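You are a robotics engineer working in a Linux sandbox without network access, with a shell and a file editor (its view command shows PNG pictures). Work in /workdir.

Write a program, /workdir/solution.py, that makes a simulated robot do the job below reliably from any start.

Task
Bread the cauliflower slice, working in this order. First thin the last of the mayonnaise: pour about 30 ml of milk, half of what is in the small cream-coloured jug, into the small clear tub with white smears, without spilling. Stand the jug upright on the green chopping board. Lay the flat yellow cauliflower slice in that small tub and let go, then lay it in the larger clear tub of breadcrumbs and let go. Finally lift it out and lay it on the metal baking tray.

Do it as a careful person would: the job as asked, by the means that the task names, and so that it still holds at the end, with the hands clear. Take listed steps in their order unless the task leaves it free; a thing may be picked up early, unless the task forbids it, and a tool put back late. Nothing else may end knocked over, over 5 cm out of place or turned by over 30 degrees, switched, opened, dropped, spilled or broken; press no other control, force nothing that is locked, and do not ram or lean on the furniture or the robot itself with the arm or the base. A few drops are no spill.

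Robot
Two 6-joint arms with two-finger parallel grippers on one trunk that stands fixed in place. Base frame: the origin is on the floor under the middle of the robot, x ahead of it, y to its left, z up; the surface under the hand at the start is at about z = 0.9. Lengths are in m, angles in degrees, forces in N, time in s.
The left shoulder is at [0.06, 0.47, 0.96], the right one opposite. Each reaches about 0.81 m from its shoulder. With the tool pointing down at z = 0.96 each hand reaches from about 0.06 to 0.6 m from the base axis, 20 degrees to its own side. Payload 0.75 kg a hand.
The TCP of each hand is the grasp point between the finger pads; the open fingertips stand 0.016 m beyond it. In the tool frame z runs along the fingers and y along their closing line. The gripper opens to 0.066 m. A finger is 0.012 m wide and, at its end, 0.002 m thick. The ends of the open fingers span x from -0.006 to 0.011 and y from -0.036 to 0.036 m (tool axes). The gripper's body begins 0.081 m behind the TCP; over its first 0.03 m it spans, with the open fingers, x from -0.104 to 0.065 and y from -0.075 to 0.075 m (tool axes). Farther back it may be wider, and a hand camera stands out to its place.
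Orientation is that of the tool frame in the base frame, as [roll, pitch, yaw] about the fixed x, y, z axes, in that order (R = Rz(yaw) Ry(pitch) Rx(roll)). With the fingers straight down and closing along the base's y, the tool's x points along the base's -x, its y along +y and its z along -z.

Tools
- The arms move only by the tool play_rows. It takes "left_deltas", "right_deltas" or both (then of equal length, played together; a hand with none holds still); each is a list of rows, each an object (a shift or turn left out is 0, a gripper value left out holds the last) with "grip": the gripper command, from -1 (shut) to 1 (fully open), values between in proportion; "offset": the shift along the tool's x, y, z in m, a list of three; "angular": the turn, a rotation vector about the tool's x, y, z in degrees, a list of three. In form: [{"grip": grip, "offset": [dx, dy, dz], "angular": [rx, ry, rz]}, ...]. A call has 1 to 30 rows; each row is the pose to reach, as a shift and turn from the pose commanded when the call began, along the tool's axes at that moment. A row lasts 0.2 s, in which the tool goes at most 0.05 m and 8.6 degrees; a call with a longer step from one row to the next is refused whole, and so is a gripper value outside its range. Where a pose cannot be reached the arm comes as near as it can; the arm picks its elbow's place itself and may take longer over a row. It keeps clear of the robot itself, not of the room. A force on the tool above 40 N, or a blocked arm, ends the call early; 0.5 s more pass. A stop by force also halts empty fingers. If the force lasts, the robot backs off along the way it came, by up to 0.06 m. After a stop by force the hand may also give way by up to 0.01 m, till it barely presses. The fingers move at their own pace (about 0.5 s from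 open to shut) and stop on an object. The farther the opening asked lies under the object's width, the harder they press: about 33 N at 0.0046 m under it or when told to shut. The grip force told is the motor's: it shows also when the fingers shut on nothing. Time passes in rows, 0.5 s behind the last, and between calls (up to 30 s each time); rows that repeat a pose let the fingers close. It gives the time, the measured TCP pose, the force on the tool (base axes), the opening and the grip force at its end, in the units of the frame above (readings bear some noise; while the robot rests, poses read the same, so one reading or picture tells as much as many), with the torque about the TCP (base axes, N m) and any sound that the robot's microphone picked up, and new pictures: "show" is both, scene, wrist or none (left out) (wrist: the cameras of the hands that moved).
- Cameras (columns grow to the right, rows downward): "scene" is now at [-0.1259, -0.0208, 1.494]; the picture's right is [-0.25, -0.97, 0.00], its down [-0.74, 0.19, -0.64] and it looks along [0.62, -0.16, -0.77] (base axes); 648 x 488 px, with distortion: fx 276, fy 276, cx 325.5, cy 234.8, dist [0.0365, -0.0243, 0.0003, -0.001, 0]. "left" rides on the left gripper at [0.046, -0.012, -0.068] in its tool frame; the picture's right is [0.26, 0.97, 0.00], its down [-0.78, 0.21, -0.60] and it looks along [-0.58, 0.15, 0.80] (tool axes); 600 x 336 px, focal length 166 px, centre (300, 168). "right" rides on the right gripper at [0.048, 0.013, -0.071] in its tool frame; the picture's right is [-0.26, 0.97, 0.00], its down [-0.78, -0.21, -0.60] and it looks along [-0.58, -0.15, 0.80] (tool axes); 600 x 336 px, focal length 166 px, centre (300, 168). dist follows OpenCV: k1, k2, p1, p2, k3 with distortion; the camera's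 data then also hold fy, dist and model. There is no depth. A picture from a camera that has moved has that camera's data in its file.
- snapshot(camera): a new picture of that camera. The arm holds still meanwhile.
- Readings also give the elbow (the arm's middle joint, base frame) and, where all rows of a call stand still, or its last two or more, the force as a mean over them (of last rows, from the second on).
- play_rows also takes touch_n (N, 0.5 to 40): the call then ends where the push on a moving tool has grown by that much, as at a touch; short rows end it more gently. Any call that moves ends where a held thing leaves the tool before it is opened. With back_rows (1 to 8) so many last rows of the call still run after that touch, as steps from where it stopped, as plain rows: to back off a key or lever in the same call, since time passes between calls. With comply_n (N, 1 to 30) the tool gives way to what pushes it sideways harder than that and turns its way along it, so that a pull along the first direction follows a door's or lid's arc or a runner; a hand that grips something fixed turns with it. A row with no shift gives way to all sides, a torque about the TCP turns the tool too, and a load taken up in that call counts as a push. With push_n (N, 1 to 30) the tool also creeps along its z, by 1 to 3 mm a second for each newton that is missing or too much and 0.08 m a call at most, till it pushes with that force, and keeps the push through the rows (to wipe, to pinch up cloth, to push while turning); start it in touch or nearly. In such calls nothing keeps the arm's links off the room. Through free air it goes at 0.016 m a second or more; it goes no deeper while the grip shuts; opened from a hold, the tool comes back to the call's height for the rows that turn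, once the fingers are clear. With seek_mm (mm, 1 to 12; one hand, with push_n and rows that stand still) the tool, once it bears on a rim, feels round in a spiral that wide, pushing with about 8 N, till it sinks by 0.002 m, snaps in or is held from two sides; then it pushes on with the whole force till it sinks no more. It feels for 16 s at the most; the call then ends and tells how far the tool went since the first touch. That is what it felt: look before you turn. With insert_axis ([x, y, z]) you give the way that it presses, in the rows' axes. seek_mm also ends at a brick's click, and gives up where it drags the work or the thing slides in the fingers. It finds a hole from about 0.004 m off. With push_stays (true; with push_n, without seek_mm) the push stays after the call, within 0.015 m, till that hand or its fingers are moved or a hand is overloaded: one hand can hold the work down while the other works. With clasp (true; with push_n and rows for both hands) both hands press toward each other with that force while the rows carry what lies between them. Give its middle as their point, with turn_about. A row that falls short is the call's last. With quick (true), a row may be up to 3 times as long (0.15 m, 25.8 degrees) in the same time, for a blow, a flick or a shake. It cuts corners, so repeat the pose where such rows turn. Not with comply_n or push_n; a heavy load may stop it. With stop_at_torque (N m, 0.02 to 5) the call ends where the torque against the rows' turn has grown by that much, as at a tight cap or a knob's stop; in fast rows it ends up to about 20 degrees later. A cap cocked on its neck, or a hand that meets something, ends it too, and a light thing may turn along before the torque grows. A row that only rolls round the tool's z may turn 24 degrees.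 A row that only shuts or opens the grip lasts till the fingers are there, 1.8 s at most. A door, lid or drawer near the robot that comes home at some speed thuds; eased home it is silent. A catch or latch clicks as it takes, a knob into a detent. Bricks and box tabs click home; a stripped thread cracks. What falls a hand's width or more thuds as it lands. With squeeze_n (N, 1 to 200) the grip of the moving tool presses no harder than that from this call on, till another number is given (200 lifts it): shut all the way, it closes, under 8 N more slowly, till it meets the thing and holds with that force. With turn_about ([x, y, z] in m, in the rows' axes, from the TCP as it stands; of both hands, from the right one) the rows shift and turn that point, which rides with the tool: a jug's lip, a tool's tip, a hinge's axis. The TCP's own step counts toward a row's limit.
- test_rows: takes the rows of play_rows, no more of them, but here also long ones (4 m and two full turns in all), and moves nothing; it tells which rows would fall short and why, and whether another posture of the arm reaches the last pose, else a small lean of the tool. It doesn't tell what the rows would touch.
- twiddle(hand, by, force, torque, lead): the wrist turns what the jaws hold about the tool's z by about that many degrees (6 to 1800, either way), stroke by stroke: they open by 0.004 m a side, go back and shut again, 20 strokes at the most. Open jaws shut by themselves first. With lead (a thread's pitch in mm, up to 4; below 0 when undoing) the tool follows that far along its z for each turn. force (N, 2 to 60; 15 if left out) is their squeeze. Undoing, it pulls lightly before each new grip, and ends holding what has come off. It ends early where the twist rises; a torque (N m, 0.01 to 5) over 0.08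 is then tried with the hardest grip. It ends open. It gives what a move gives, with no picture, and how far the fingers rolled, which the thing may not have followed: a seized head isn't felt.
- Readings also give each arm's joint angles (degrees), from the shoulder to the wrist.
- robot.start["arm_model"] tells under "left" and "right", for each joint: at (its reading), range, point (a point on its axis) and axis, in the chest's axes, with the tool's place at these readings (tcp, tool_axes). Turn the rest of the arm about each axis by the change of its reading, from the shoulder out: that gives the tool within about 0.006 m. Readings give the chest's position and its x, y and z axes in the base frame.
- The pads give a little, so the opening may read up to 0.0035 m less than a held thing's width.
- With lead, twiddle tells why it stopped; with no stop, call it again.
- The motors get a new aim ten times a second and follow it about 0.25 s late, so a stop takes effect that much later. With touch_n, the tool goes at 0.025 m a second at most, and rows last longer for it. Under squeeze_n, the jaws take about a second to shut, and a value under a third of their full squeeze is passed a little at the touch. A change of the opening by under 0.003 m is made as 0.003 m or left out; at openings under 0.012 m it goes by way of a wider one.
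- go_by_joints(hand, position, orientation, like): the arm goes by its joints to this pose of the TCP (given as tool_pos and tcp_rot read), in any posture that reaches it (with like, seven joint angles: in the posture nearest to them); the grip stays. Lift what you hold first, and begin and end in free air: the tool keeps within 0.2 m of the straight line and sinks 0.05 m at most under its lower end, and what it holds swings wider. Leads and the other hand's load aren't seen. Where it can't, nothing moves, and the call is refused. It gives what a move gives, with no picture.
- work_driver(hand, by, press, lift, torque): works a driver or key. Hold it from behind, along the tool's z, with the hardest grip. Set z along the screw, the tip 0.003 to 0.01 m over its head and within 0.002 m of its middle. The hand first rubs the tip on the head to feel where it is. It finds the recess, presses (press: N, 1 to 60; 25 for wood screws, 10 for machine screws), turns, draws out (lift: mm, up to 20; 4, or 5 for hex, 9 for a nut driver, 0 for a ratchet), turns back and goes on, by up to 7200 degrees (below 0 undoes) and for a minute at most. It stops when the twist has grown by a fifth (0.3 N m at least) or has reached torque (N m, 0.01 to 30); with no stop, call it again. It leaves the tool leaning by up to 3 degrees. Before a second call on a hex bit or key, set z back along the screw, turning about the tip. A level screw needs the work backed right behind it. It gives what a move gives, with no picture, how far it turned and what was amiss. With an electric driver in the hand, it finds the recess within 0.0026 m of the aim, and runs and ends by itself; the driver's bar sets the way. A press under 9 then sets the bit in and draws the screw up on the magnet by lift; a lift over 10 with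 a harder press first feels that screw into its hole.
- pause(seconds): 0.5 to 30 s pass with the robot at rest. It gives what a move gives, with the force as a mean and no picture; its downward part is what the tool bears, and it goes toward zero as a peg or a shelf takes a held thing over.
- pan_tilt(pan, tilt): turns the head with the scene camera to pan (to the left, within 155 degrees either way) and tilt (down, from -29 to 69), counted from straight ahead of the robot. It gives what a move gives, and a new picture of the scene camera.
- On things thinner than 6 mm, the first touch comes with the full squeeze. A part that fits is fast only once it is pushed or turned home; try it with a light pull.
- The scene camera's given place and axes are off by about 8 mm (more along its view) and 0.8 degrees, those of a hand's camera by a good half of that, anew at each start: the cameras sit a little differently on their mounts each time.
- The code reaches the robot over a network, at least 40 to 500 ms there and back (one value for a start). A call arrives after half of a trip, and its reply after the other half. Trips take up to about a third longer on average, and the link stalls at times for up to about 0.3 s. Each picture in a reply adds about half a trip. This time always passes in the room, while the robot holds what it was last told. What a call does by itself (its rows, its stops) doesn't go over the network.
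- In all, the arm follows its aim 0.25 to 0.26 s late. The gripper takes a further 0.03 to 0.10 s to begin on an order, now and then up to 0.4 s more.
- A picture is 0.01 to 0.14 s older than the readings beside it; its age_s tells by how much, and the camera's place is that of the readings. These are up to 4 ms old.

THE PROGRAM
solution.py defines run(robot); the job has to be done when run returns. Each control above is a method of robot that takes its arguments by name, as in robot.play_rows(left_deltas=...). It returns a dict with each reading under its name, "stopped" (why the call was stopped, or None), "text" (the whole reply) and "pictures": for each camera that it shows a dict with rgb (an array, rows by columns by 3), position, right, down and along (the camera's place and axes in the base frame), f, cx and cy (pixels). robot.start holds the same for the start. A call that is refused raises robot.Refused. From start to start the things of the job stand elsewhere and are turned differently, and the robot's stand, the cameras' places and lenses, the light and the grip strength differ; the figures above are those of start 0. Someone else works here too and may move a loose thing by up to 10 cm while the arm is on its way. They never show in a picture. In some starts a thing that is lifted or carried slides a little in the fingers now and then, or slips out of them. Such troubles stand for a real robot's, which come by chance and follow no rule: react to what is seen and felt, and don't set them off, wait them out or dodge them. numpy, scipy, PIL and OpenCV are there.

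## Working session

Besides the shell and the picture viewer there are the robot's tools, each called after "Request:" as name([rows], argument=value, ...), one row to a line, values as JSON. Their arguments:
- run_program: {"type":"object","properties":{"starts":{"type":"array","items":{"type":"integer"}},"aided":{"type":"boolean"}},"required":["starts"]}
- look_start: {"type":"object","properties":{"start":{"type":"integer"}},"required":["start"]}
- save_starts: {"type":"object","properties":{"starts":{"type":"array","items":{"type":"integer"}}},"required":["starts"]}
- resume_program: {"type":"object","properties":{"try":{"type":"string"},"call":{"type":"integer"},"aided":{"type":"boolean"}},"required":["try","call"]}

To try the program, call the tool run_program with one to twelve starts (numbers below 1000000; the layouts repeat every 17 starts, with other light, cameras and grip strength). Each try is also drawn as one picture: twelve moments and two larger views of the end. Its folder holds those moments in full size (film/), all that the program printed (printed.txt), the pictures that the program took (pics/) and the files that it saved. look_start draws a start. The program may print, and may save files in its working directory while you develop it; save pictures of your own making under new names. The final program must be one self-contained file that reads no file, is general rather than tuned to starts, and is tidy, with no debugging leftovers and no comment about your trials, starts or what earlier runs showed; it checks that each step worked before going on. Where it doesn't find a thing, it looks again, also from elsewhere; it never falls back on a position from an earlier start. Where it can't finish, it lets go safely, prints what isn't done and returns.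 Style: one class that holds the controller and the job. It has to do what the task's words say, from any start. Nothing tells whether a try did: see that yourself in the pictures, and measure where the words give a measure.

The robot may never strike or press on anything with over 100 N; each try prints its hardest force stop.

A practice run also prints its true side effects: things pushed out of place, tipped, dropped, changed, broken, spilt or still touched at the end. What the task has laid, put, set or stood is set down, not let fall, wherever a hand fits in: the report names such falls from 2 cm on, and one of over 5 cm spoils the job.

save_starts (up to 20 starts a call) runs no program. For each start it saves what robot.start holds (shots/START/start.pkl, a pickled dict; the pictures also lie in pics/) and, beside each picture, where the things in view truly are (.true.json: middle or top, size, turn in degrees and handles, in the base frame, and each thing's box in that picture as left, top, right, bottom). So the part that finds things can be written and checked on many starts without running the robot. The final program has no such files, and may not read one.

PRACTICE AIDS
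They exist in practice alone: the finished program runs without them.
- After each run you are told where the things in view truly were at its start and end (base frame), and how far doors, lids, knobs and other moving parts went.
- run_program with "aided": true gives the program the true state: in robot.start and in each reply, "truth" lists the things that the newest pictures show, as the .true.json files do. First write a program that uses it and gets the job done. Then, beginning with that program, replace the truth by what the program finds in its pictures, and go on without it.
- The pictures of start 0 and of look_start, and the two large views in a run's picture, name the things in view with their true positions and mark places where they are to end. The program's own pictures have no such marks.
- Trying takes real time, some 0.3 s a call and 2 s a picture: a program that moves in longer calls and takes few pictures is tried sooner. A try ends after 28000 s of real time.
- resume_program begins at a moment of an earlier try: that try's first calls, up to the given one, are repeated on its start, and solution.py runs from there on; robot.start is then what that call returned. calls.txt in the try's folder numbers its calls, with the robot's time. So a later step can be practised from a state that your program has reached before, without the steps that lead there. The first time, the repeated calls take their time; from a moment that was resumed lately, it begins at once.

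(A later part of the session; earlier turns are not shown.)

```bash
cd /workdir && ls && cat mk.sh && wc -l p*.py dev.py
```

```text
ba.py
cal5.pkl
cams3.pkl
crop.py
dev.py
devbase.py
e1.py
e2.py
e3.py
ed.py
finfit.py
jugfit.py
k1.py
k2.py
k3.py
k4.py
k5.py
k6.py
k7.py
k8.py
kin.py
lay.py
ld.py
log.txt
mk.sh
mont.py
offs.py
p0.py
p0_v2.py
p0_v3.py
p0b.py
p0b_v1.py
p0b_v2.py
p0b_v3.py
p1.py
p1_old.py
p1_v1.py
p1_v2.py
p1_v3.py
p2.py
p2_old.py
p2_v1.py
p2_v2.py
p2_v3.py
p3.py
p3_v1.py
p3_v2.py
p3_v3.py
pics
reg.py
reg3.pkl
reg3.py
rp.py
runs
shapes.py
shots
solution.py
start0
t1.py
t10.py
t11.py
t12.py
t13.py
t14.py
t15.py
t16.py
t17.py
t18.py
t19.py
t2.py
t20.py
t21.py
t22.py
t23.py
t24.py
t25.py
t26.py
t27.py
t28.py
t3.py
t4.py
t5.py
t6.py
t7.py
t8.py
t9.py
tr.py
v
vis.py
x0.py
x1.py
x10.py
x11.py
x12.py
x13.py
x2.py
x3.py
x4.py
x5.py
x6.py
x7.py
x8.py
x9.py
#!/bin/bash
# dev build: ./mk.sh [extra.py]
cat p0.py p0b.py p1.py p2.py p3.py dev.py "$@" > solution.py
   360 p0.py
   357 p0_v2.py
   361 p0_v3.py
   155 p0b.py
   139 p0b_v1.py
   155 p0b_v2.py
   155 p0b_v3.py
   324 p1.py
   258 p1_old.py
   315 p1_v1.py
   324 p1_v2.py
   324 p1_v3.py
   240 p2.py
    45 p2_old.py
   186 p2_v1.py
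   205 p2_v2.py
   230 p2_v3.py
   183 p3.py
   183 p3_v1.py
   183 p3_v2.py
   183 p3_v3.py
    31 dev.py
  4896 total
```

```bash
cd /workdir && cat p0.py
```

```text
"""Bread a cauliflower slice: thin the mayonnaise with milk, then dip, crumb and tray the slice."""
from contextlib import suppress
from types import SimpleNamespace as Record

import cv2
import numpy as np
from scipy.interpolate import CubicSpline
from scipy.ndimage import (gaussian_filter1d, grey_closing, grey_opening, map_coordinates, maximum_filter,
                           maximum_filter1d, minimum_filter)
from scipy.optimize import least_squares
from scipy.spatial.transform import Rotation

COUNTER = 0.9
UP = np.array([0.0, 0.0, 1.0])
OPEN = 0.066
JOINTS = [0, 1, 3, 4, 5, 6]
OPENINGS = {"jug": (0.006, 0.063), "slice": (0.042, 0.064)}
PARKED = np.array([-30, -20, 90, 0, 108, 0.0])
LOOKOUTS = np.array([[57, 22, 55, -4, 99, 46], [40, 6, 76, 0, 97, -30], [9, -4, 87, 2, 106, 9],
                     [48, 4, 75, 12, 92, -50], [25, 0, 85, 0, 100, 60], [70, 15, 65, 0, 100, 0.0]])
DOWNWARD = np.array([20, 70, 0, 90.0])
PINCH = np.array([0.0025, 0, 0.01])
POUR_SIDE = 180
HANDLE_GRIP = (np.array([0.058, 0, 0.042]), 180, 50)
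POUR_YAW = -80
DOSE = 30
TILT_STEP = 1.25
TILTS = np.array([50, 55, 60, 64, 66, 68, 70, 72, 74, 76, 78, 80, 82, 84, 86, 90, 100])
KEPT = np.array([150, 127, 104, 85, 76, 67, 59, 52, 45.5, 39.4, 33.5, 28, 23, 18, 14, 8, 0])


# ---------------------------------------------------------------- geometry

def unit(v):
    v = np.asarray(v, float)
    return v / np.maximum(np.linalg.norm(v, axis=-1, keepdims=True), 1e-12)


def turn(vector):
    """Rotation matrix of a rotation vector in radians."""
    return cv2.Rodrigues(np.asarray(vector, float))[0]


def turn_vector(matrix):
    return Rotation.from_matrix(matrix).as_rotvec()


def yawed(degrees):
    return turn(np.radians(degrees) * UP)


def wrap(degrees, period=360.0):
    return (degrees + period / 2) % period - period / 2


def heading(v):
    return float(np.degrees(np.arctan2(v[1], v[0])))


def tool_axes(azimuth, pitch):
    """Tool frame that points toward `azimuth`, `pitch` below the level, and closes level."""
    return yawed(azimuth) @ turn([0, np.radians(90 + pitch), 0])


def read_arm(start, hand):
    """An arm's joints and tool in the base frame."""
    model, chest = start["arm_model"][hand], np.array(start["chest axes"]).T
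    origin = np.array(start["chest position"])
    return Record(zero=np.array(model["at"])[JOINTS], limits=np.array(model["range"])[JOINTS],
                  axes=unit(np.array(model["axis"])[JOINTS] @ chest.T),
                  points=np.array(model["point"])[JOINTS] @ chest.T + origin,
                  tcp=chest @ model["tcp"] + origin,
                  frame=Rotation.from_matrix(chest @ np.array(model["tool_axes"]).T).as_matrix())


def forward(arm, q):
    """TCP, tool axes, and each joint's axis and point, at the joint angles q."""
    R, t = np.eye(3), np.zeros(3)
    axes, points = np.empty((6, 3)), np.empty((6, 3))
    for i in range(6):
        axes[i], points[i] = R @ arm.axes[i], R @ arm.points[i] + t
        R = R @ turn(arm.axes[i] * np.radians(q[i] - arm.zero[i]))
        t = points[i] - R @ arm.points[i]
    return R @ arm.tcp + t, R @ arm.frame, axes, points


def inverse(arm, p, R, q):
    """Joint angles near q that give the pose, and how far off it they stay."""
    q = np.array(q, float)
    for _ in range(40):
        tcp, frame, axes, points = forward(arm, q)
        error = np.r_[p - tcp, 0.2 * turn_vector(R @ frame.T)]
        if np.linalg.norm(error) < 3e-5:
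            break
        J = np.r_[np.cross(axes, tcp - points).T, 0.2 * axes.T]
        step = np.degrees(np.linalg.solve(J.T @ J + 1e-5 * np.eye(6), J.T @ error))
        q = np.clip(q + step * min(1, 20 / np.abs(step).max()), *arm.limits.T)
    return q, np.linalg.norm(error)


# ---------------------------------------------------------------- cameras

def camera(picture):
    axes = np.array([picture["right"], picture["down"], picture["along"]], float).T
    return Record(rgb=np.asarray(picture["rgb"]), p=np.array(picture["position"], float),
                  R=Rotation.from_matrix(axes).as_matrix(),
                  f=np.array([picture["f"], picture.get("fy", picture["f"])], float),
                  c=np.array([picture["cx"], picture["cy"]], float) - 0.5,
                  dist=np.array(picture.get("dist", np.zeros(5)), float),
                  free=np.ones(np.shape(picture["rgb"])[:2], np.float32))


def placed(cam, p, R):
    return Record(**{**vars(cam), "p": p, "R": R})


def nudged(cam, change):
    """The camera shifted and turned a little along its own axes."""
    return placed(cam, cam.p + cam.R @ change[:3], cam.R @ turn(change[3:6]))


def project(cam, points):
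    local = (np.asarray(points, float) - cam.p) @ cam.R
    depth = np.maximum(local[..., 2], 1e-3)
    x, y = local[..., 0] / depth, local[..., 1] / depth
    if cam.dist.any():
        k1, k2, p1, p2, k3 = cam.dist
        r = np.minimum(x * x + y * y, 2.5)
        gain = 1 + r * (k1 + r * (k2 + r * k3))
        x, y = (x * gain + 2 * p1 * x * y + p2 * (r + 2 * x * x),
                y * gain + 2 * p2 * x * y + p1 * (r + 2 * y * y))
    return np.stack([x, y], -1) * cam.f + cam.c


def on_level(cam, pixels, z):
    """Where the pixels' rays meet the level plane at height z."""
    flat = (np.asarray(pixels, float) - cam.c) / cam.f
    if cam.dist.any():
        flat = cv2.undistortPoints(flat.reshape(-1, 1, 2), np.eye(3), cam.dist).reshape(flat.shape)
    rays = np.concatenate([flat, np.ones(flat.shape[:-1] + (1,))], -1) @ cam.R.T
    return cam.p + rays * ((z - cam.p[2]) / rays[..., 2:])


def in_view(cam, pixels, margin=2):
    size = np.array(cam.rgb.shape[1::-1])
    return np.all((pixels > margin) & (pixels < size - 1 - margin), axis=-1)


def sample(image, pixels):
    return map_coordinates(image, [pixels[..., 1], pixels[..., 0]], order=1, mode="nearest")


def plan_view(cam, low, high, z, step):
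    """The picture redrawn on a level grid (rows along x), what of it is seen, and the grid."""
    x, y = np.meshgrid(np.arange(low[0], high[0], step), np.arange(low[1], high[1], step),
                       indexing="ij")
    grid = np.stack([x, y, np.full_like(x, z)], -1)
    pixels = project(cam, grid).astype(np.float32)
    rgb = cv2.remap(cam.rgb, pixels[..., 0], pixels[..., 1], cv2.INTER_LINEAR)
    return rgb.astype(np.float32), in_view(cam, pixels, 1) & (sample(cam.free, pixels) > 0.5), grid


def blur(image, sigma):
    return cv2.GaussianBlur(np.asarray(image, np.float32), (0, 0), sigma)


def grain(cam, low, high, step):
    """The counter's speckle in plan view, evened out in contrast."""
    rgb, seen, grid = plan_view(cam, low, high, COUNTER, step)
    light = np.log(rgb.mean(2) + 10)
    speckle = blur(light, 0.0016 / step) - blur(light, 0.005 / step)
    speckle /= np.sqrt(blur(speckle ** 2, 0.008 / step) + 0.012 ** 2)
    smooth = blur(rgb, 0.003 / step)
    seen &= (smooth.mean(2) > 45) & (np.ptp(smooth, axis=2) < 0.28 * smooth.max(2))
    seen &= np.linalg.norm(grid - cam.p, axis=-1) < 3 * (cam.p[2] - COUNTER)
    return (speckle * seen).astype(np.float32), seen, grid


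def match_counter(cam, scene, reach):
    """Pixels of the hand's and of the scene camera that show the same spots of the counter."""
    step, half = 0.0015, 14
    radius = int(reach / step)
    size = 1.6 * (cam.p[2] - COUNTER) + reach + 0.03
    ours, seen, grid = grain(cam, cam.p - size, cam.p + size, step)
    theirs = grain(scene, cam.p - size, cam.p + size, step)[0]
    whole = cv2.blur(seen.astype(np.float32), (2 * half + 1,) * 2) > 0.85
    edge, pairs = half + radius, []
    for i in range(edge, len(ours) - edge, 14):
        for j in range(edge, ours.shape[1] - edge, 14):
            if not whole[i, j]:
                continue
            fit = cv2.matchTemplate(theirs[i - edge:i + edge + 1, j - edge:j + edge + 1],
                                    ours[i - half:i + half + 1, j - half:j + half + 1], cv2.TM_CCORR)
            a, b = np.unravel_index(fit.argmax(), fit.shape)
            if fit[a, b] > 0.33 * (2 * half + 1) ** 2 and 0 < min(a, b) and max(a, b) < 2 * radius:
                shift = np.array([a + summit(fit[a - 1:a + 2, b]), b + summit(fit[a, b - 1:b + 2]), radius])
                pairs.append([grid[i, j], grid[i, j] + (shift - radius) * step])
    if len(pairs) < 12:
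        return None
    pairs = np.array(pairs)
    agree = cv2.findHomography(pairs[:, 0, :2] * 1000, pairs[:, 1, :2] * 1000, cv2.RANSAC, 1.2)[1]
    if agree is None or agree.sum() < 12:
        return None
    pairs = pairs[agree.ravel() > 0]
    pairs = pairs[::len(pairs) // 80 + 1]
    return project(cam, pairs[:, 0]), project(scene, pairs[:, 1])


def summit(three):
    """Offset of a parabola's top from the middle of three values."""
    return 0.5 * (three[0] - three[2]) / min(three[0] - 2 * three[1] + three[2], -1e-9)


def outward(cam, points, normals):
    """Pixels of outline points, and the directions in the picture across the outline."""
    local = (points - cam.p) @ cam.R
    across = normals @ cam.R
    across = across - local * ((across * local).sum(-1) / (local * local).sum(-1))[..., None]
    return project(cam, points), unit(across[..., :2])


def find_edges(image, pixels, across, reach):
    """The steepest fall of the image near each pixel along `across`: its place and height."""
    offsets = np.arange(-reach - 0.75, reach + 0.76, 0.25)
    values = sample(image, pixels[:, None] + offsets[:, None] * across[:, None])
    fall = values[:, :-6] - values[:, 6:]
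    best = (fall * (1 - 0.3 * (offsets[3:-3] / reach) ** 2)).argmax(1)
    return pixels + offsets[best + 3, None] * across, fall[np.arange(len(best)), best]


# ---------------------------------------------------------------- shapes

FINGER = np.array([[-0.0023, 0, 0.016], [0.0073, 0, 0.016], [0.0073, 0.003, 0.016], [0.0145, 0.0165, -0.018],
                   [0.018, 0.034, -0.036], [0.02, 0.04, -0.05], [-0.027, 0.04, -0.066], [-0.027, 0.006, -0.05]])


def finger_outline(opening):
    """Points of both fingertips' outline as the hand's camera sees it, with inward normals."""
    points, normals = [], []
    for side in (1, -1):
        y = side * opening / 2
        edges = [([-0.0034, y + side * 0.0003, 0.013], [-0.0184, y + side * 0.0044, -0.029], 12),
                 ([-0.0007, y, 0.016], [0.0057, y, 0.016], 5),
                 ([0.0077, y + side * 0.0037, 0.014], [0.0124, y + side * 0.0126, -0.008], 10)]
        for start, end, count in edges:
            inward = np.cross(np.subtract(end, start), np.subtract(start, [0.05, 0.013, -0.071]))
            inward *= np.sign(inward @ (np.array([0.001, y + side * 0.002, 0.006]) - start))
            points.append(np.linspace(start, end, count))
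            normals.append(np.tile(unit(inward), (count, 1)))
    return np.vstack(points), np.vstack(normals)


JUG_HEIGHTS = np.array([0, 0.008, 0.02, 0.028, 0.035, 0.042, 0.05, 0.062, 0.072, 0.082, 0.091, 0.1])
JUG_RADII = np.array([272, 304, 341, 364, 376, 373, 356, 328, 305, 294, 300, 308]) * 1e-4
JUG_NECK = np.array([0, 0, 0.083])
JUG_LIP = np.array([-0.0385, 0, 0.1])
HANDLE = np.array([[0.0353, 0.0826], [0.0466, 0.0868], [0.0624, 0.0824], [0.0712, 0.0704],
                   [0.0705, 0.0567], [0.059, 0.0393], [0.0438, 0.0295]])
HANDLE_BAR = np.array([0.0038, 0.0073])


def jug_radius(z, angle=0.0):
    """Outer radius of the jug at height z; the handle is at angle 0, the spout opposite."""
    spout = np.exp(-(wrap(np.degrees(angle) + 180) / 20) ** 2) * np.clip((z - 0.076) / 0.024, 0, 1)
    return np.interp(z, JUG_HEIGHTS, JUG_RADII) + (-JUG_LIP[0] - JUG_RADII[-1]) * spout


def jug_outline(eye):
    """Points of the jug's outline as seen from `eye`, and their normals, all in the jug's frame."""
    def surface(z, a):
        return np.stack([jug_radius(z, a) * np.cos(a), jug_radius(z, a) * np.sin(a), z + 0 * a], -1)

    z = np.linspace(0.004, 0.096, 20)
    slope = (jug_radius(z + 0.004) - jug_radius(z - 0.004)) / 0.008
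    half = np.arccos(np.clip((jug_radius(z) + slope * (eye[2] - z)) / np.hypot(*eye[:2]), -1, 1))
    points, normals = [], []
    for a in np.arctan2(eye[1], eye[0]) + np.array([half, -half]):
        points.append(surface(z, a))
        normals.append(np.c_[np.cos(a), np.sin(a), -slope])
    a = np.linspace(0, 2 * np.pi, 32, endpoint=False)
    for level, side in ((0.0, -1), (0.1, 1)):
        ring = surface(level, a)
        normal = np.cross(surface(level, a + 0.05) - surface(level, a - 0.05), ring - eye)
        points.append(ring)
        normals.append(normal * np.sign((normal * (unit(ring * [1, 1, 0]) + side * UP)).sum(1))[:, None])
    curve = CubicSpline(np.linspace(0, 1, len(HANDLE)), np.insert(HANDLE, 1, 0, axis=1))
    share = np.linspace(0.03, 0.97, 22)
    middle, along = curve(share), unit(curve(share, 1))
    normal = unit(np.cross(along, middle - eye))
    bar = HANDLE_BAR[[0, 1, 0]]
    for side in (1, -1):
        points.append(middle + side * bar * unit(bar * normal))
        normals.append(side * normal)
    return np.vstack(points), unit(np.vstack(normals))


def against_body(eye, points):
    """Which points of the jug have its body before or behind them."""
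    line = points[:, None] + np.linspace(-0.1, 0.1, 51)[:, None] * unit(eye - points)[:, None]
    z = line[..., 2]
    return ((np.abs(z - 0.05) < 0.0495) & (np.linalg.norm(line[..., :2], axis=-1) < jug_radius(z) - 0.001)).any(1)


def edge_profiles(cam, pixels, across, offsets):
    """How much each pixel, shifted by the offsets along `across`, looks like a plain thing's edge."""
    image = cam.rgb.astype(np.float32)
    rows = pixels[:, None] + offsets[:, None] * across[:, None]
    values = sum(cv2.remap(image, (rows + t * across[:, None, ::-1] * [1, -1]).astype(np.float32), None,
                           cv2.INTER_LINEAR) for t in (-1.5, 0, 1.5)) / 3
    fall = -gaussian_filter1d(values, 2.5, axis=1, order=1, mode="nearest") * 10
    size = np.linalg.norm(fall, axis=2) * np.where(fall.sum(2) > 0, 1, 0.6)
    return size / (maximum_filter1d(size, 13, axis=1) + 0.08 * (values.mean(2) + 30))


def fit_jug(cams, pose_of, guess, spread, reaches=(10, 5, 3)):
    """Fit the parameters of pose_of to the jug's outline; gives them and how well it fits (0 to 1)."""
    def outline(cam, x):
        p, R = pose_of(x)
        points, normals = jug_outline((cam.p - p) @ R)
        return outward(cam, points @ R.T + p, normals @ R.T) + (points,)

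    x, random = np.array(guess, float), np.random.default_rng(0)
    for reach in reaches:
        offsets = np.arange(-reach, reach + 0.1, 0.25)
        profiles, slopes = [], []
        for cam in cams:
            pixels, across, points = outline(cam, x)
            p, R = pose_of(x)
            clear = in_view(cam, pixels, 3) & (sample(cam.free, pixels) > 0.5)
            eye = (cam.p - p) @ R
            clear &= ~against_body(eye, points) & (np.linalg.norm(points - eye, axis=1) > 0.045)
            moved = [((outline(cam, x + 0.01 * d)[0] - pixels) * across).sum(1) * 100 for d in np.diag(spread)]
            slopes.append(np.array(moved).T[clear])
            profiles.append(edge_profiles(cam, pixels, across, offsets)[clear])
        profiles, slopes = np.vstack(profiles), np.vstack(slopes)
        if len(slopes) < 20:
            return x, 0.0
        soft = gaussian_filter1d(profiles, 0.4 * reach, axis=1)
        soft[:, [0, -1]] = soft.mean()

        def score(shifts, table=soft, caution=0.25):
            columns = np.clip(np.round((shifts @ slopes.T + reach) * 4).astype(int), 0, len(offsets) - 1)
            return (table[np.arange(len(slopes)), columns].sum(-1)
                    - caution * ((shifts + (x - guess) / spread) ** 2).sum(-1))

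        cover = np.linalg.inv(slopes.T @ slopes / len(slopes) / (0.3 * reach) ** 2 + np.eye(len(x)))
        shifts = random.multivariate_normal(0 * x, cover, 3000) * random.random((3000, 1)) * 1.5
        shifts = shifts[np.argsort(-score(shifts))[:24]]
        for size in np.geomspace(0.4, 0.03, 14):
            steps = random.multivariate_normal(0 * x, cover, (24, 20)) * size * (np.arange(20) > 0)[:, None]
            shifts += steps[np.arange(24), score(shifts[:, None] + steps).argmax(1)]
        best = shifts[score(shifts).argmax()]
        x = x + best * spread
    return x, score(best, profiles, 0) / len(slopes)


def standing(x, z=COUNTER):
    """Pose of an upright thing from x, y, yaw and, where given, an error of height."""
    return np.array([x[0], x[1], z + sum(x[3:])]), yawed(x[2])
```

```bash
cd /workdir && cat p0b.py
```

```text
# ---------------------------------------------------------------- finding things

BOARD = Record(size=(0.15, 0.1), power=12, z=COUNTER + 0.007)
TRAY = Record(size=(0.195, 0.135), power=12, z=COUNTER + 0.012)
BELLY = Record(size=(0.042, 0.035), power=2, z=COUNTER + 0.04)
SLICE = Record(size=(0.057, 0.029), power=4, z=COUNTER + 0.012)
SMALL_TUB = Record(size=(0.076, 0.075), power=2.55, z=COUNTER + 0.038)
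POOL = Record(size=(0.0575, 0.057), power=2.55, z=COUNTER + 0.005)
CRUMB_TUB = Record(size=(0.1005, 0.1074), power=2.55, z=COUNTER + 0.051)
CRUMBS = Record(size=(0.077, 0.08), power=2.55, z=COUNTER + 0.007)
WORK = np.array([[0.12, -0.85], [0.98, 0.62]])


def beyond(shape, offsets):
    """How far points, given in a flat shape's own axes, lie outside its outline."""
    u = np.abs(offsets[..., :2]) / shape.size + 1e-6
    level = (u ** shape.power).sum(-1) ** (1 / shape.power)
    return (level - 1) / np.linalg.norm((u / level[..., None]) ** (shape.power - 1) / shape.size, axis=-1)


def outside(shape, place, points):
    """The same for points in the base frame and the shape at place = (x, y, yaw)."""
    return beyond(shape, (np.asarray(points)[..., :2] - place[:2]) @ yawed(place[2])[:2, :2])


def tones(cam, area, z, step):
    """Plan view as lightness, yellowness and redness against the counter's grey."""
    rgb, seen, grid = plan_view(cam, *area, z, step)
    red, green, blue = np.moveaxis(blur(rgb, 0.0015 / step) / cam.grey, 2, 0)
    light = (red + green + blue) / 3 + 0.1
    return Record(light=light, yellow=((red + green) / 2 - blue) / light, red=(red - green) / light,
                  seen=seen, grid=grid, step=step)


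def search(plan, pitch, *layers):
    """The place (x, y, yaw) that scores best, and the score.

    A layer is (evidence, shape, bands). Each band (from, to, weight) along the shape's outline
    adds its mean evidence times its weight.
    """
    half = int(max(np.hypot(*shape.size) + 0.03 for _, shape, _ in layers) / plan.step)
    offsets = (np.stack(np.mgrid[:2 * half + 1, :2 * half + 1], -1) - half) * plan.step

    def best(yaw):
        scores = 0
        for evidence, shape, bands in layers:
            distance, template = outside(shape, (0, 0, yaw), offsets), 0
            for low, high, weight in bands:
                band = np.clip(np.minimum(distance - low, high - distance) / plan.step + 0.5, 0, 1)
                template = template + band * weight / band.sum()
            scores = scores + cv2.matchTemplate(np.pad(evidence, half).astype(np.float32),
                                                template.astype(np.float32), cv2.TM_CCORR)
        i, j = np.add(np.unravel_index(scores[1:-1, 1:-1].argmax(), np.subtract(scores.shape, 2)), 1)
        shift = np.array([summit(scores[i - 1:i + 2, j]), summit(scores[i, j - 1:j + 2])])
        return np.r_[plan.grid[i, j, :2] + np.clip(shift, -1, 1) * plan.step, yaw], scores[i, j]

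    yaw = max(np.arange(0, 180, pitch), key=lambda yaw: best(yaw)[1])
    for span in (0.6 * pitch, 0.25 * pitch):
        yaw += span * np.clip(summit([best(yaw + k * span)[1] for k in (-1, 0, 1)]), -1, 1)
    return best(yaw)


def ramp(values, low, high):
    return np.clip((values - low) / (high - low), 0, 1)


def around(place, radius):
    return np.array([place[:2] - radius, place[:2] + radius])


def see_board(cams, area):
    plan = tones(cams[0], area, BOARD.z, 0.004)
    green = ramp(plan.yellow, 0.1, 0.2) * ramp(plan.red, 0.09, 0.05)
    green = np.where(plan.seen & (plan.light > 0.55), green, 0.4)
    return search(plan, 10, (green, BOARD, [(-0.06, 0, 1), (0, 0.02, -0.8)]))


def see_tray(cams, area):
    plan = tones(cams[0], area, TRAY.z, 0.004)
    plain = (plan.light > 0.5) & (plan.light < 1.15) & plan.seen
    brown = np.where(plain, blur(plan.yellow + plan.red, 0.8), 1)
    stains = ramp(brown - minimum_filter(blur(brown, 1.2), 15), 0.07, 0.11) * (brown < 0.45)
    return search(plan, 10, (grey_closing(stains, 11), TRAY, [(-0.12, 0, 1), (0, 0.03, -0.5)]))


def see_slice(cams, area, z=SLICE.z):
    plan = tones(cams[0], area, z, 0.001 if np.ptp(area, axis=0).max() < 0.25 else 0.003)
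    near = int(0.015 / plan.step)
    golden = ramp(maximum_filter(blur(plan.red, near / 5), 2 * near), 0.03, 0.07)
    golden *= ramp(maximum_filter(plan.light, near), 0.8, 1.1) * ramp(plan.red - 0.6 * plan.yellow, 0.08, 0)
    fits = []
    for least in (0.13, 0.23):
        yellow = np.where(plan.seen, ramp(plan.yellow, least, least + 0.14) * golden, 0.4)
        fits.append(search(plan, 12, (yellow, SLICE, [(-0.02, 0, 1), (0, 0.012, -1)])))
    return max(fits, key=lambda fit: fit[1])


def rim_layer(cams, area, shape):
    """A clear tub shows by its rim: a pale, bluish ridge."""
    ridges, views = 0, 0
    for cam in cams:
        plan = tones(cam, area, shape.z, 0.002)
        glint = np.log(plan.light) - 2 * plan.yellow
        clear = minimum_filter(plan.seen & (plan.light > 0.5) & (plan.yellow < 0.2), 7)
        ridges = ridges + np.clip((glint - blur(glint, 4)) / 0.06, -1, 1) * clear
        views = views + clear
    bands = [(-0.008, -0.002, 0.6), (0.001, 0.007, -0.3), (-0.017, -0.011, -0.3)]
    return plan, (ridges / np.maximum(views, 1), shape, bands)


def see_small_tub(cams, area):
    """The small tub: a rim, and under it the pool of milk once there is one."""
    plan = tones(cams[0], area, POOL.z, 0.002)
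    plain = plan.seen & (plan.light > 0.6) & (plan.yellow < 0.15)
    white = np.where(plain, ramp(grey_opening(plan.light, 5), 1.5, 1.8), 0.3)
    return search(plan, 12, rim_layer(cams, area, SMALL_TUB)[1],
                  (white, POOL, [(-0.03, -0.001, 0.5), (0.002, 0.012, -0.5)]))


def see_crumb_tub(cams, area):
    """The large tub: a bright, grainy heap with a rim over it."""
    plan = tones(cams[0], area, CRUMBS.z, 0.003)
    bright = grey_closing(plan.light, 5)
    grainy = ramp(bright, 1.25, 1.5) * ramp(maximum_filter(bright - plan.light, 7), 0.04, 0.12)
    heap, score = search(plan, 30, (grainy * plan.seen, CRUMBS, [(-0.05, 0, 1), (0.005, 0.025, -1)]))
    plan, layer = rim_layer(cams, around(heap, 0.15), CRUMB_TUB)
    place, rim = search(plan, 12, layer)
    return place, rim + max(score, 0) / 2 * (np.linalg.norm(place[:2] - heap[:2]) < 0.03)


def see_jug(cams, area):
    """Try the jug's outline on the brightest plain patches."""
    plan = tones(cams[0], area, BELLY.z, 0.003)
    cream = ramp(grey_opening(plan.light, 7), 1.25, 1.55) * (plan.yellow < 0.25) * plan.seen
    fits = []
    for _ in range(3):
        patch = search(plan, 30, (cream, BELLY, [(-0.03, 0, 1), (0.004, 0.02, -0.6)]))[0]
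        cream = cream * (outside(BELLY, patch, plan.grid) > 0.02)
        fits += [fit_jug(cams, standing, np.r_[patch[:2], yaw], np.array([0.015, 0.015, 35]))
                 for yaw in (0, 90, 180, -90)]
        if max(fit[1] for fit in fits) > 0.65:
            break
    return max(fits, key=lambda fit: fit[1])


def tub_floor(cam, tub):
    """Lightness of the spots on the small tub's floor."""
    plan = tones(cam, around(tub, 0.05), COUNTER + 0.004, 0.002)
    return plan.light[np.linalg.norm(plan.grid[..., :2] - tub[:2], axis=-1) < 0.045]


FINDERS = {"jug": (see_jug, 0.68), "small tub": (see_small_tub, 0.5), "crumb tub": (see_crumb_tub, 0.6),
           "board": (see_board, 0.55), "tray": (see_tray, 0.55), "slice": (see_slice, 0.55)}
```

```bash
cd /workdir && cat p1.py
```

```text
class Cook:
    """The controller and the job. The right arm does the work; the left one keeps out of the way."""

    def __init__(self, robot):
        self.robot = robot
        self.now = robot.start
        self.arm = read_arm(robot.start, "right")
        self.shoulder = self.arm.points[1]
        self.aim = self.joints()
        self.way = np.zeros(6)          # the direction in which each joint moved last
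        self.drag = np.zeros((2, 6))    # lag that was learnt, for either direction
        self.error = np.zeros(18)       # joint offsets, arm's foot, fingers, hand camera
        self.scene_error = np.zeros(6)
        self.map = self.mount = self.hand_grey = None
        self.views, self.fingers = [], []
        self.places = {}
        self.holds = self.held = None   # the name of the held thing, its pose in the tool's frame
        self.first_drop = None

    # ------------------------------------------------------------ the arm

    def read_pose(self):
        return (np.array(self.now["right_tool_pos"]),
                Rotation.from_euler("xyz", self.now["right_tcp_rot"], degrees=True).as_matrix())

    def joints(self):
        """The joint angles as read, made finer by the reading of the tool's pose."""
        return inverse(self.arm, *self.read_pose(), np.array(self.now["right_joint angles"])[JOINTS])[0]

    def pose(self, q=None, error=None):
        """Where the tool truly is."""
        error = self.error if error is None else error
        p, R = forward(self.arm, (self.joints() if q is None else q) + error[:6])[:2]
        return p + error[6:9] + R @ error[9:12], R

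    def solve(self, p, R, q):
        """Joint readings near q at which the tool truly has this pose, or None."""
        q, miss = inverse(self.arm, p - self.error[6:9] - R @ self.error[9:12], R, q + self.error[:6])
        q = q - self.error[:6]
        inside = np.all(np.abs(q - self.arm.limits.mean(1)) < np.ptp(self.arm.limits, axis=1) / 2 - 4)
        return q if miss < 3e-4 and inside and q[2] > 14 else None

    def trace(self, poses, q=None, step=0.02, angle=4.0):
        """Joint path from q straight through the poses, or None where the arm can't follow."""
        path, q = [], self.joints() if q is None else q
        p, R = self.pose(q)
        for goal, frame in poses:
            swing = turn_vector(frame @ R.T)
            count = int(max(np.linalg.norm(goal - p) / step, np.degrees(np.linalg.norm(swing)) / angle)) + 1
            for share in np.arange(1, count + 1) / count:
                after = self.solve(p + share * (goal - p), turn(share * swing) @ R, q)
                if after is None or np.abs(after - q).max() > 22:
                    return None
                q = after
                path.append(q)
            p, R = goal, frame

    def lag(self, q, way):
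        """How far friction and weight keep each joint from its aim when it has moved this way."""
        points = forward(self.arm, q)[3]
        reach = np.linalg.norm((points[5] - points[1])[:2])
        return np.where(way < 0, self.drag[0] + [0.1, 0.1 + 5 * reach, 1.0, 0, 0, 0],
                        self.drag[1] + [-0.1, 1.8 * reach - 0.7, 0.05, 0, 0, 0])

    def play(self, aims):
        """Send aims of the joints as rows; tells whether they ran to their end."""
        steps, last = [], self.aim
        for aim in aims:
            (p0, R0), (p1, R1) = forward(self.arm, last)[:2], forward(self.arm, aim)[:2]
            parts = int(max(np.linalg.norm(p1 - p0) / 0.04,
                            np.degrees(np.linalg.norm(turn_vector(R1 @ R0.T))) / 7.5)) + 1
            steps += [last + (aim - last) * k / parts for k in range(1, parts + 1)]
            last = aim
        for first in range(0, len(steps), 30):
            p0, R0 = forward(self.arm, self.aim)[:2]
            rows = []
            for self.aim in steps[first:first + 30]:
                p, R = forward(self.arm, self.aim)[:2]
                rows.append({"offset": (R0.T @ (p - p0)).tolist(),
                             "angular": np.degrees(turn_vector(R0.T @ R)).tolist()})
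            self.now = self.robot.play_rows(right_deltas=rows)
            stopped = self.now["stopped"]
            if stopped:
                self.note("STOP", stopped, self.now["right_ft_force"], self.now["right_opening"], self.joints().round())
                self.swing(self.joints())
            self.check_hold("left the tool" in str(stopped))
            if stopped:
                return False
        return True

    def follow(self, path, free):
        """Run along a joint path, each joint aimed ahead by its lag, which it learns in free air."""
        last, aims, run = self.joints(), [], np.zeros(6)
        behind = last - self.aim
        for q in path:
            moving = np.abs(q - last) > 0.15
            way = np.where(moving, np.sign(q - last), self.way)
            run = np.where(way == self.way, run, 0) + moving * np.abs(q - last)
            self.way, last = way, np.where(moving, q, last)
            behind = np.where(moving, self.lag(q, way), behind)
            behind[3:] = 0
            aims.append(q - behind)
        done = self.play(aims)
        if done and free:
            miss = np.clip(self.joints() - path[-1], -0.8, 0.8)
            for j in (1, 2):
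                self.drag[int(self.way[j] > 0), j] += 0.5 * miss[j] * (run[j] > 1.5)
        return done

    def move(self, *poses, step=0.02, angle=4.0, within=None, free=True):
        """Go straight through the poses. Friction alone can set off a stop: then go on slowly."""
        for _ in range(3):
            path = self.trace(poses, None, step, angle)
            if path is None:
                raise RuntimeError("a place that the arm needs is out of its reach")
            if self.follow(path, free):
                return self.settle(*poses[-1], within) if within else None
            at = self.pose()[0]
            detours = [np.linalg.norm(at - a[0]) + np.linalg.norm(at - b[0]) - np.linalg.norm(a[0] - b[0])
                       for a, b in zip([self.pose(path[0]), *poses], poses)]
            poses, step, angle = poses[np.argmin(detours):], step / 2, angle / 2
        raise RuntimeError("the arm is held up")

    def settle(self, p, R, within):
        """Work shoulder and elbow onto the pose. A joint that turns back is brought up to it gently."""
        for _ in range(10):
            q = self.joints()
            goal = self.solve(p, R, q)
            if goal is None:
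                break
            miss = (goal - q) * [0, 1, 1, 0, 0, 0]
            self.note("  it", (goal - q).round(2), (q - self.aim).round(2), self.way[:3], np.round((self.pose()[0] - p) * 1000, 1))
            if np.linalg.norm(self.pose(q + miss)[0] - self.pose(q)[0]) < within:
                break
            way = np.sign(miss) * (np.abs(miss) > 0.5 * np.abs(miss).max())
            aim = np.where(way == self.way, self.aim + miss, goal - self.lag(goal, way) - 0.4 * way)
            aim = np.where(way == 0, self.aim, aim)
            self.way = np.where(way == 0, self.way, way)
            self.play([aim])
        self.note("settled", _, np.round((self.pose()[0] - p) * 1000, 1))

    def swing(self, q):
        """Go through free air by the joints to the posture q."""
        if q is None:
            raise RuntimeError("a place that the arm needs is out of its reach")
        p, R = forward(self.arm, q)[:2]
        self.now = self.robot.go_by_joints(
            hand="right", position=p.tolist(), like=np.insert(q, 2, 0).tolist(),
            orientation=Rotation.from_matrix(R).as_euler("xyz", degrees=True).tolist())
        self.aim, self.way = inverse(self.arm, p, R, self.joints())[0], np.zeros(6)

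    def bend_wrist(self, sign):
        """High over the counter, bend the wrist to the side that the next work needs."""
        if self.joints()[4] * sign < 0:
            self.rise()
            for bend in (-sign, sign):
                self.swing(np.array([30, -10, 80, -75, 40 * bend, 75.0]))

    def rise(self, height=COUNTER + 0.17):
        """Lift the tool as it is turned, drawing it in where the arm is too short for that."""
        p, R = self.pose()
        inward = unit((self.shoulder - p) * [1, 1, 0])
        for draw in np.arange(0, 0.2, 0.02):
            goal = p + (height - p[2]) * UP + draw * inward
            path = self.trace([(goal, R)])
            if p[2] < height - 0.01 and path is not None and path[-1][2] > 35:
                return self.move((goal, R), step=0.012)

    def grip(self, opening, rows=1, **options):
        row = {"grip": float(np.clip(2 * opening / OPEN - 1, -1, 1))}
        self.now = self.robot.play_rows(right_deltas=[row] * rows, **options)
        return self.now["right_opening"]

    def take(self, name, p, R):
        """Note that the fingers hold this thing, which now has this pose."""
        at, frame = self.pose()
        self.holds, self.held = name, (frame.T @ (p - at), frame.T @ R)

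    def held_pose(self):
        p, R = self.pose()
        return p + R @ self.held[0], R @ self.held[1]

    def holding(self, p, R):
        """The tool's pose that gives the held thing this pose."""
        frame = R @ self.held[1].T
        return p - frame @ self.held[0], frame

    def check_hold(self, slipped=False):
        if self.holds and (slipped or self.now["right_opening"] < OPENINGS[self.holds][0]):
            name, self.holds = self.holds, None
            raise RuntimeError(f"the {name} is not in the fingers")

    # ------------------------------------------------------------ cameras and calibration

    def scene(self):
        cam = nudged(camera(self.robot.snapshot(camera="scene")["pictures"]["scene"]), self.scene_error)
        cam.grey = self.map.grey
        return cam

    def look(self, learn=False):
        """A picture of the hand's camera, in its true place. It can also improve the calibration."""
        cam = camera(self.robot.snapshot(camera="right")["pictures"]["right"])
        if self.mount is None:
            p, R = self.read_pose()
            self.mount = placed(cam, R.T @ (cam.p - p), R.T @ cam.R)
        view = Record(cam=cam, q=self.joints(), opening=self.now["right_opening"])
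        if learn:
            self.learn_from(view)
        cam = self.hand_camera(view)
        cam.free, cam.grey = self.beside_fingers(view), self.hand_grey
        return cam

    def learn_from(self, view):
        if len(self.fingers) < 4 and view.opening > OPEN - 0.002:
            self.find_fingers(view)
        before = self.error, self.scene_error
        for reach in 0.06, 0.009:
            view.pairs = match_counter(self.hand_camera(view), nudged(self.map, self.scene_error), reach)
            if view.pairs is None:
                self.note("no match", reach)
                self.error, self.scene_error = before
                return
            self.calibrate(self.views + [view])
        view.grey = [np.median(sample(blur(layer, 2), view.pairs[0])) for layer in cv2.split(view.cam.rgb)]
        self.views.append(view)
        self.hand_grey = np.median([view.grey for view in self.views], axis=0)

    def hand_camera(self, view, error=None):
        error = self.error if error is None else error
        p, R = self.pose(view.q, error)
        mount = nudged(self.mount, error[12:])
        return placed(view.cam, p + R @ mount.p, R @ mount.R)

    def beside_fingers(self, view):
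        """Mask of the picture's part that the fingers don't hide."""
        mount = nudged(self.mount, self.error[12:])
        free = np.ones(view.cam.rgb.shape[:2], np.uint8)
        for side in (1, -1):
            corners = FINGER.copy()
            corners[:, 1] = side * (corners[:, 1] + view.opening / 2)
            cv2.fillConvexPoly(free, cv2.convexHull(project(mount, corners).astype(np.int32)), 0)
        return cv2.erode(free, np.ones((7, 7), np.uint8)).astype(np.float32)

    def find_fingers(self, view):
        """Measure the fingertips' outline: it tells how the camera sits on the hand."""
        image = np.log(blur(view.cam.rgb.mean(2), 0.6) + 15)
        points, normals = finger_outline(view.opening)
        across = outward(self.mount, points, normals)[1]
        steps = np.arange(-0.015, 0.0151, 0.001)
        shifts = np.stack(np.meshgrid(steps, steps, steps), -1).reshape(-1, 1, 3)
        pixels = project(self.mount, points - shifts)
        contrast = sample(image, pixels - 2 * across) - sample(image, pixels + 2 * across)
        pixels = pixels[np.minimum(contrast, 0.5).mean(1).argmax()]
        edges, fall = find_edges(np.exp(image), pixels, across, 2.5)
        good = fall > 15
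        if good.mean() > 0.6:
            self.fingers.append((points[good], edges[good], across[good]))

    def calibrate(self, views):
        """Find the errors of the arm and the cameras that make all their pictures agree."""
        spread = np.r_[[2.5] * 6, 0.003, 0.003, 0.002, [0.002] * 3, [0.004] * 3, [0.008] * 3,
                       [0.008] * 3, [0.014] * 3]

        def misfit(x):
            scene, mount = nudged(self.map, x[18:]), nudged(self.mount, x[12:18])
            parts = [x / spread]
            for view in views:
                gap = (on_level(self.hand_camera(view, x[:18]), view.pairs[0], COUNTER)
                       - on_level(scene, view.pairs[1], COUNTER))
                parts.append(gap[:, :2].ravel() / 0.005)
            for points, edges, across in self.fingers:
                parts.append(((project(mount, points) - edges) * across).sum(1) / 0.6)
            return np.concatenate(parts)

        result = least_squares(misfit, np.r_[self.error, self.scene_error], x_scale=spread,
                               loss="soft_l1", max_nfev=12)
        self.error, self.scene_error = result.x[:18], result.x[18:]
        self.note("calib", len(views), len(views[-1].pairs[0]), len(self.fingers), np.round(result.x[:6], 1), np.round(result.x[6:15] * 1000, 1), np.round(result.x[18:21] * 1000, 1), np.round(np.sqrt(np.mean(result.fun ** 2)), 2))

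    def survey(self):
        """Clear the head's view, map the counter and calibrate the arm against that map."""
        self.now = self.robot.go_by_joints(hand="left", position=[0.29, 0.6, 1.18], orientation=[180, 0, -150])
        self.swing(PARKED)
        self.now = self.robot.pan_tilt(pan=-9, tilt=47)
        self.map = camera(self.now["pictures"]["scene"])
        rgb, seen, _ = plan_view(self.map, (0.22, -0.6), (0.52, 0.5), COUNTER, 0.003)
        self.map.grey = np.median(blur(rgb, 2)[seen], axis=0)
        if self.see("tray", [self.map]) is not None:
            pixels = np.moveaxis(np.indices(self.map.free.shape)[::-1], 0, -1)
            self.map.free *= outside(TRAY, self.places["tray"], on_level(self.map, pixels, TRAY.z)) > 0
        for q in LOOKOUTS:
            self.swing(q)
            self.look(learn=True)
            if len(self.views) >= 3:
                return
        raise RuntimeError("the cameras' pictures of the counter don't match")

    def see(self, name, cams, area=WORK, **options):
        """The place (x, y, yaw) of a thing in these pictures, or None."""
        finder, least = FINDERS[name]
        place, score = finder(cams, area, **options)
        self.note("see", name, place.round(3), round(float(score), 2))
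        unmoved = name in self.places and np.linalg.norm(place[:2] - self.places[name][:2]) < 0.015
        if score < least * (0.7 if unmoved and name != "jug" else 1):
            return None
        self.places[name] = place
        return place

    def find(self, name):
        """Where a thing is now. If need be, the arm swings aside and the hand's camera looks too."""
        place = self.see(name, [self.scene()])
        for waist in (10, 65, 35, 0 if self.holds else -25):
            if place is None:
                self.rise()
                self.swing(np.r_[waist, self.joints()[1:]])
                cams = [self.scene(), self.look()]
                place = self.see(name, cams)
                place = self.see(name, cams[::-1]) if place is None else place
        if place is None:
            raise RuntimeError(f"the {name} is nowhere to be seen")
        return place
```

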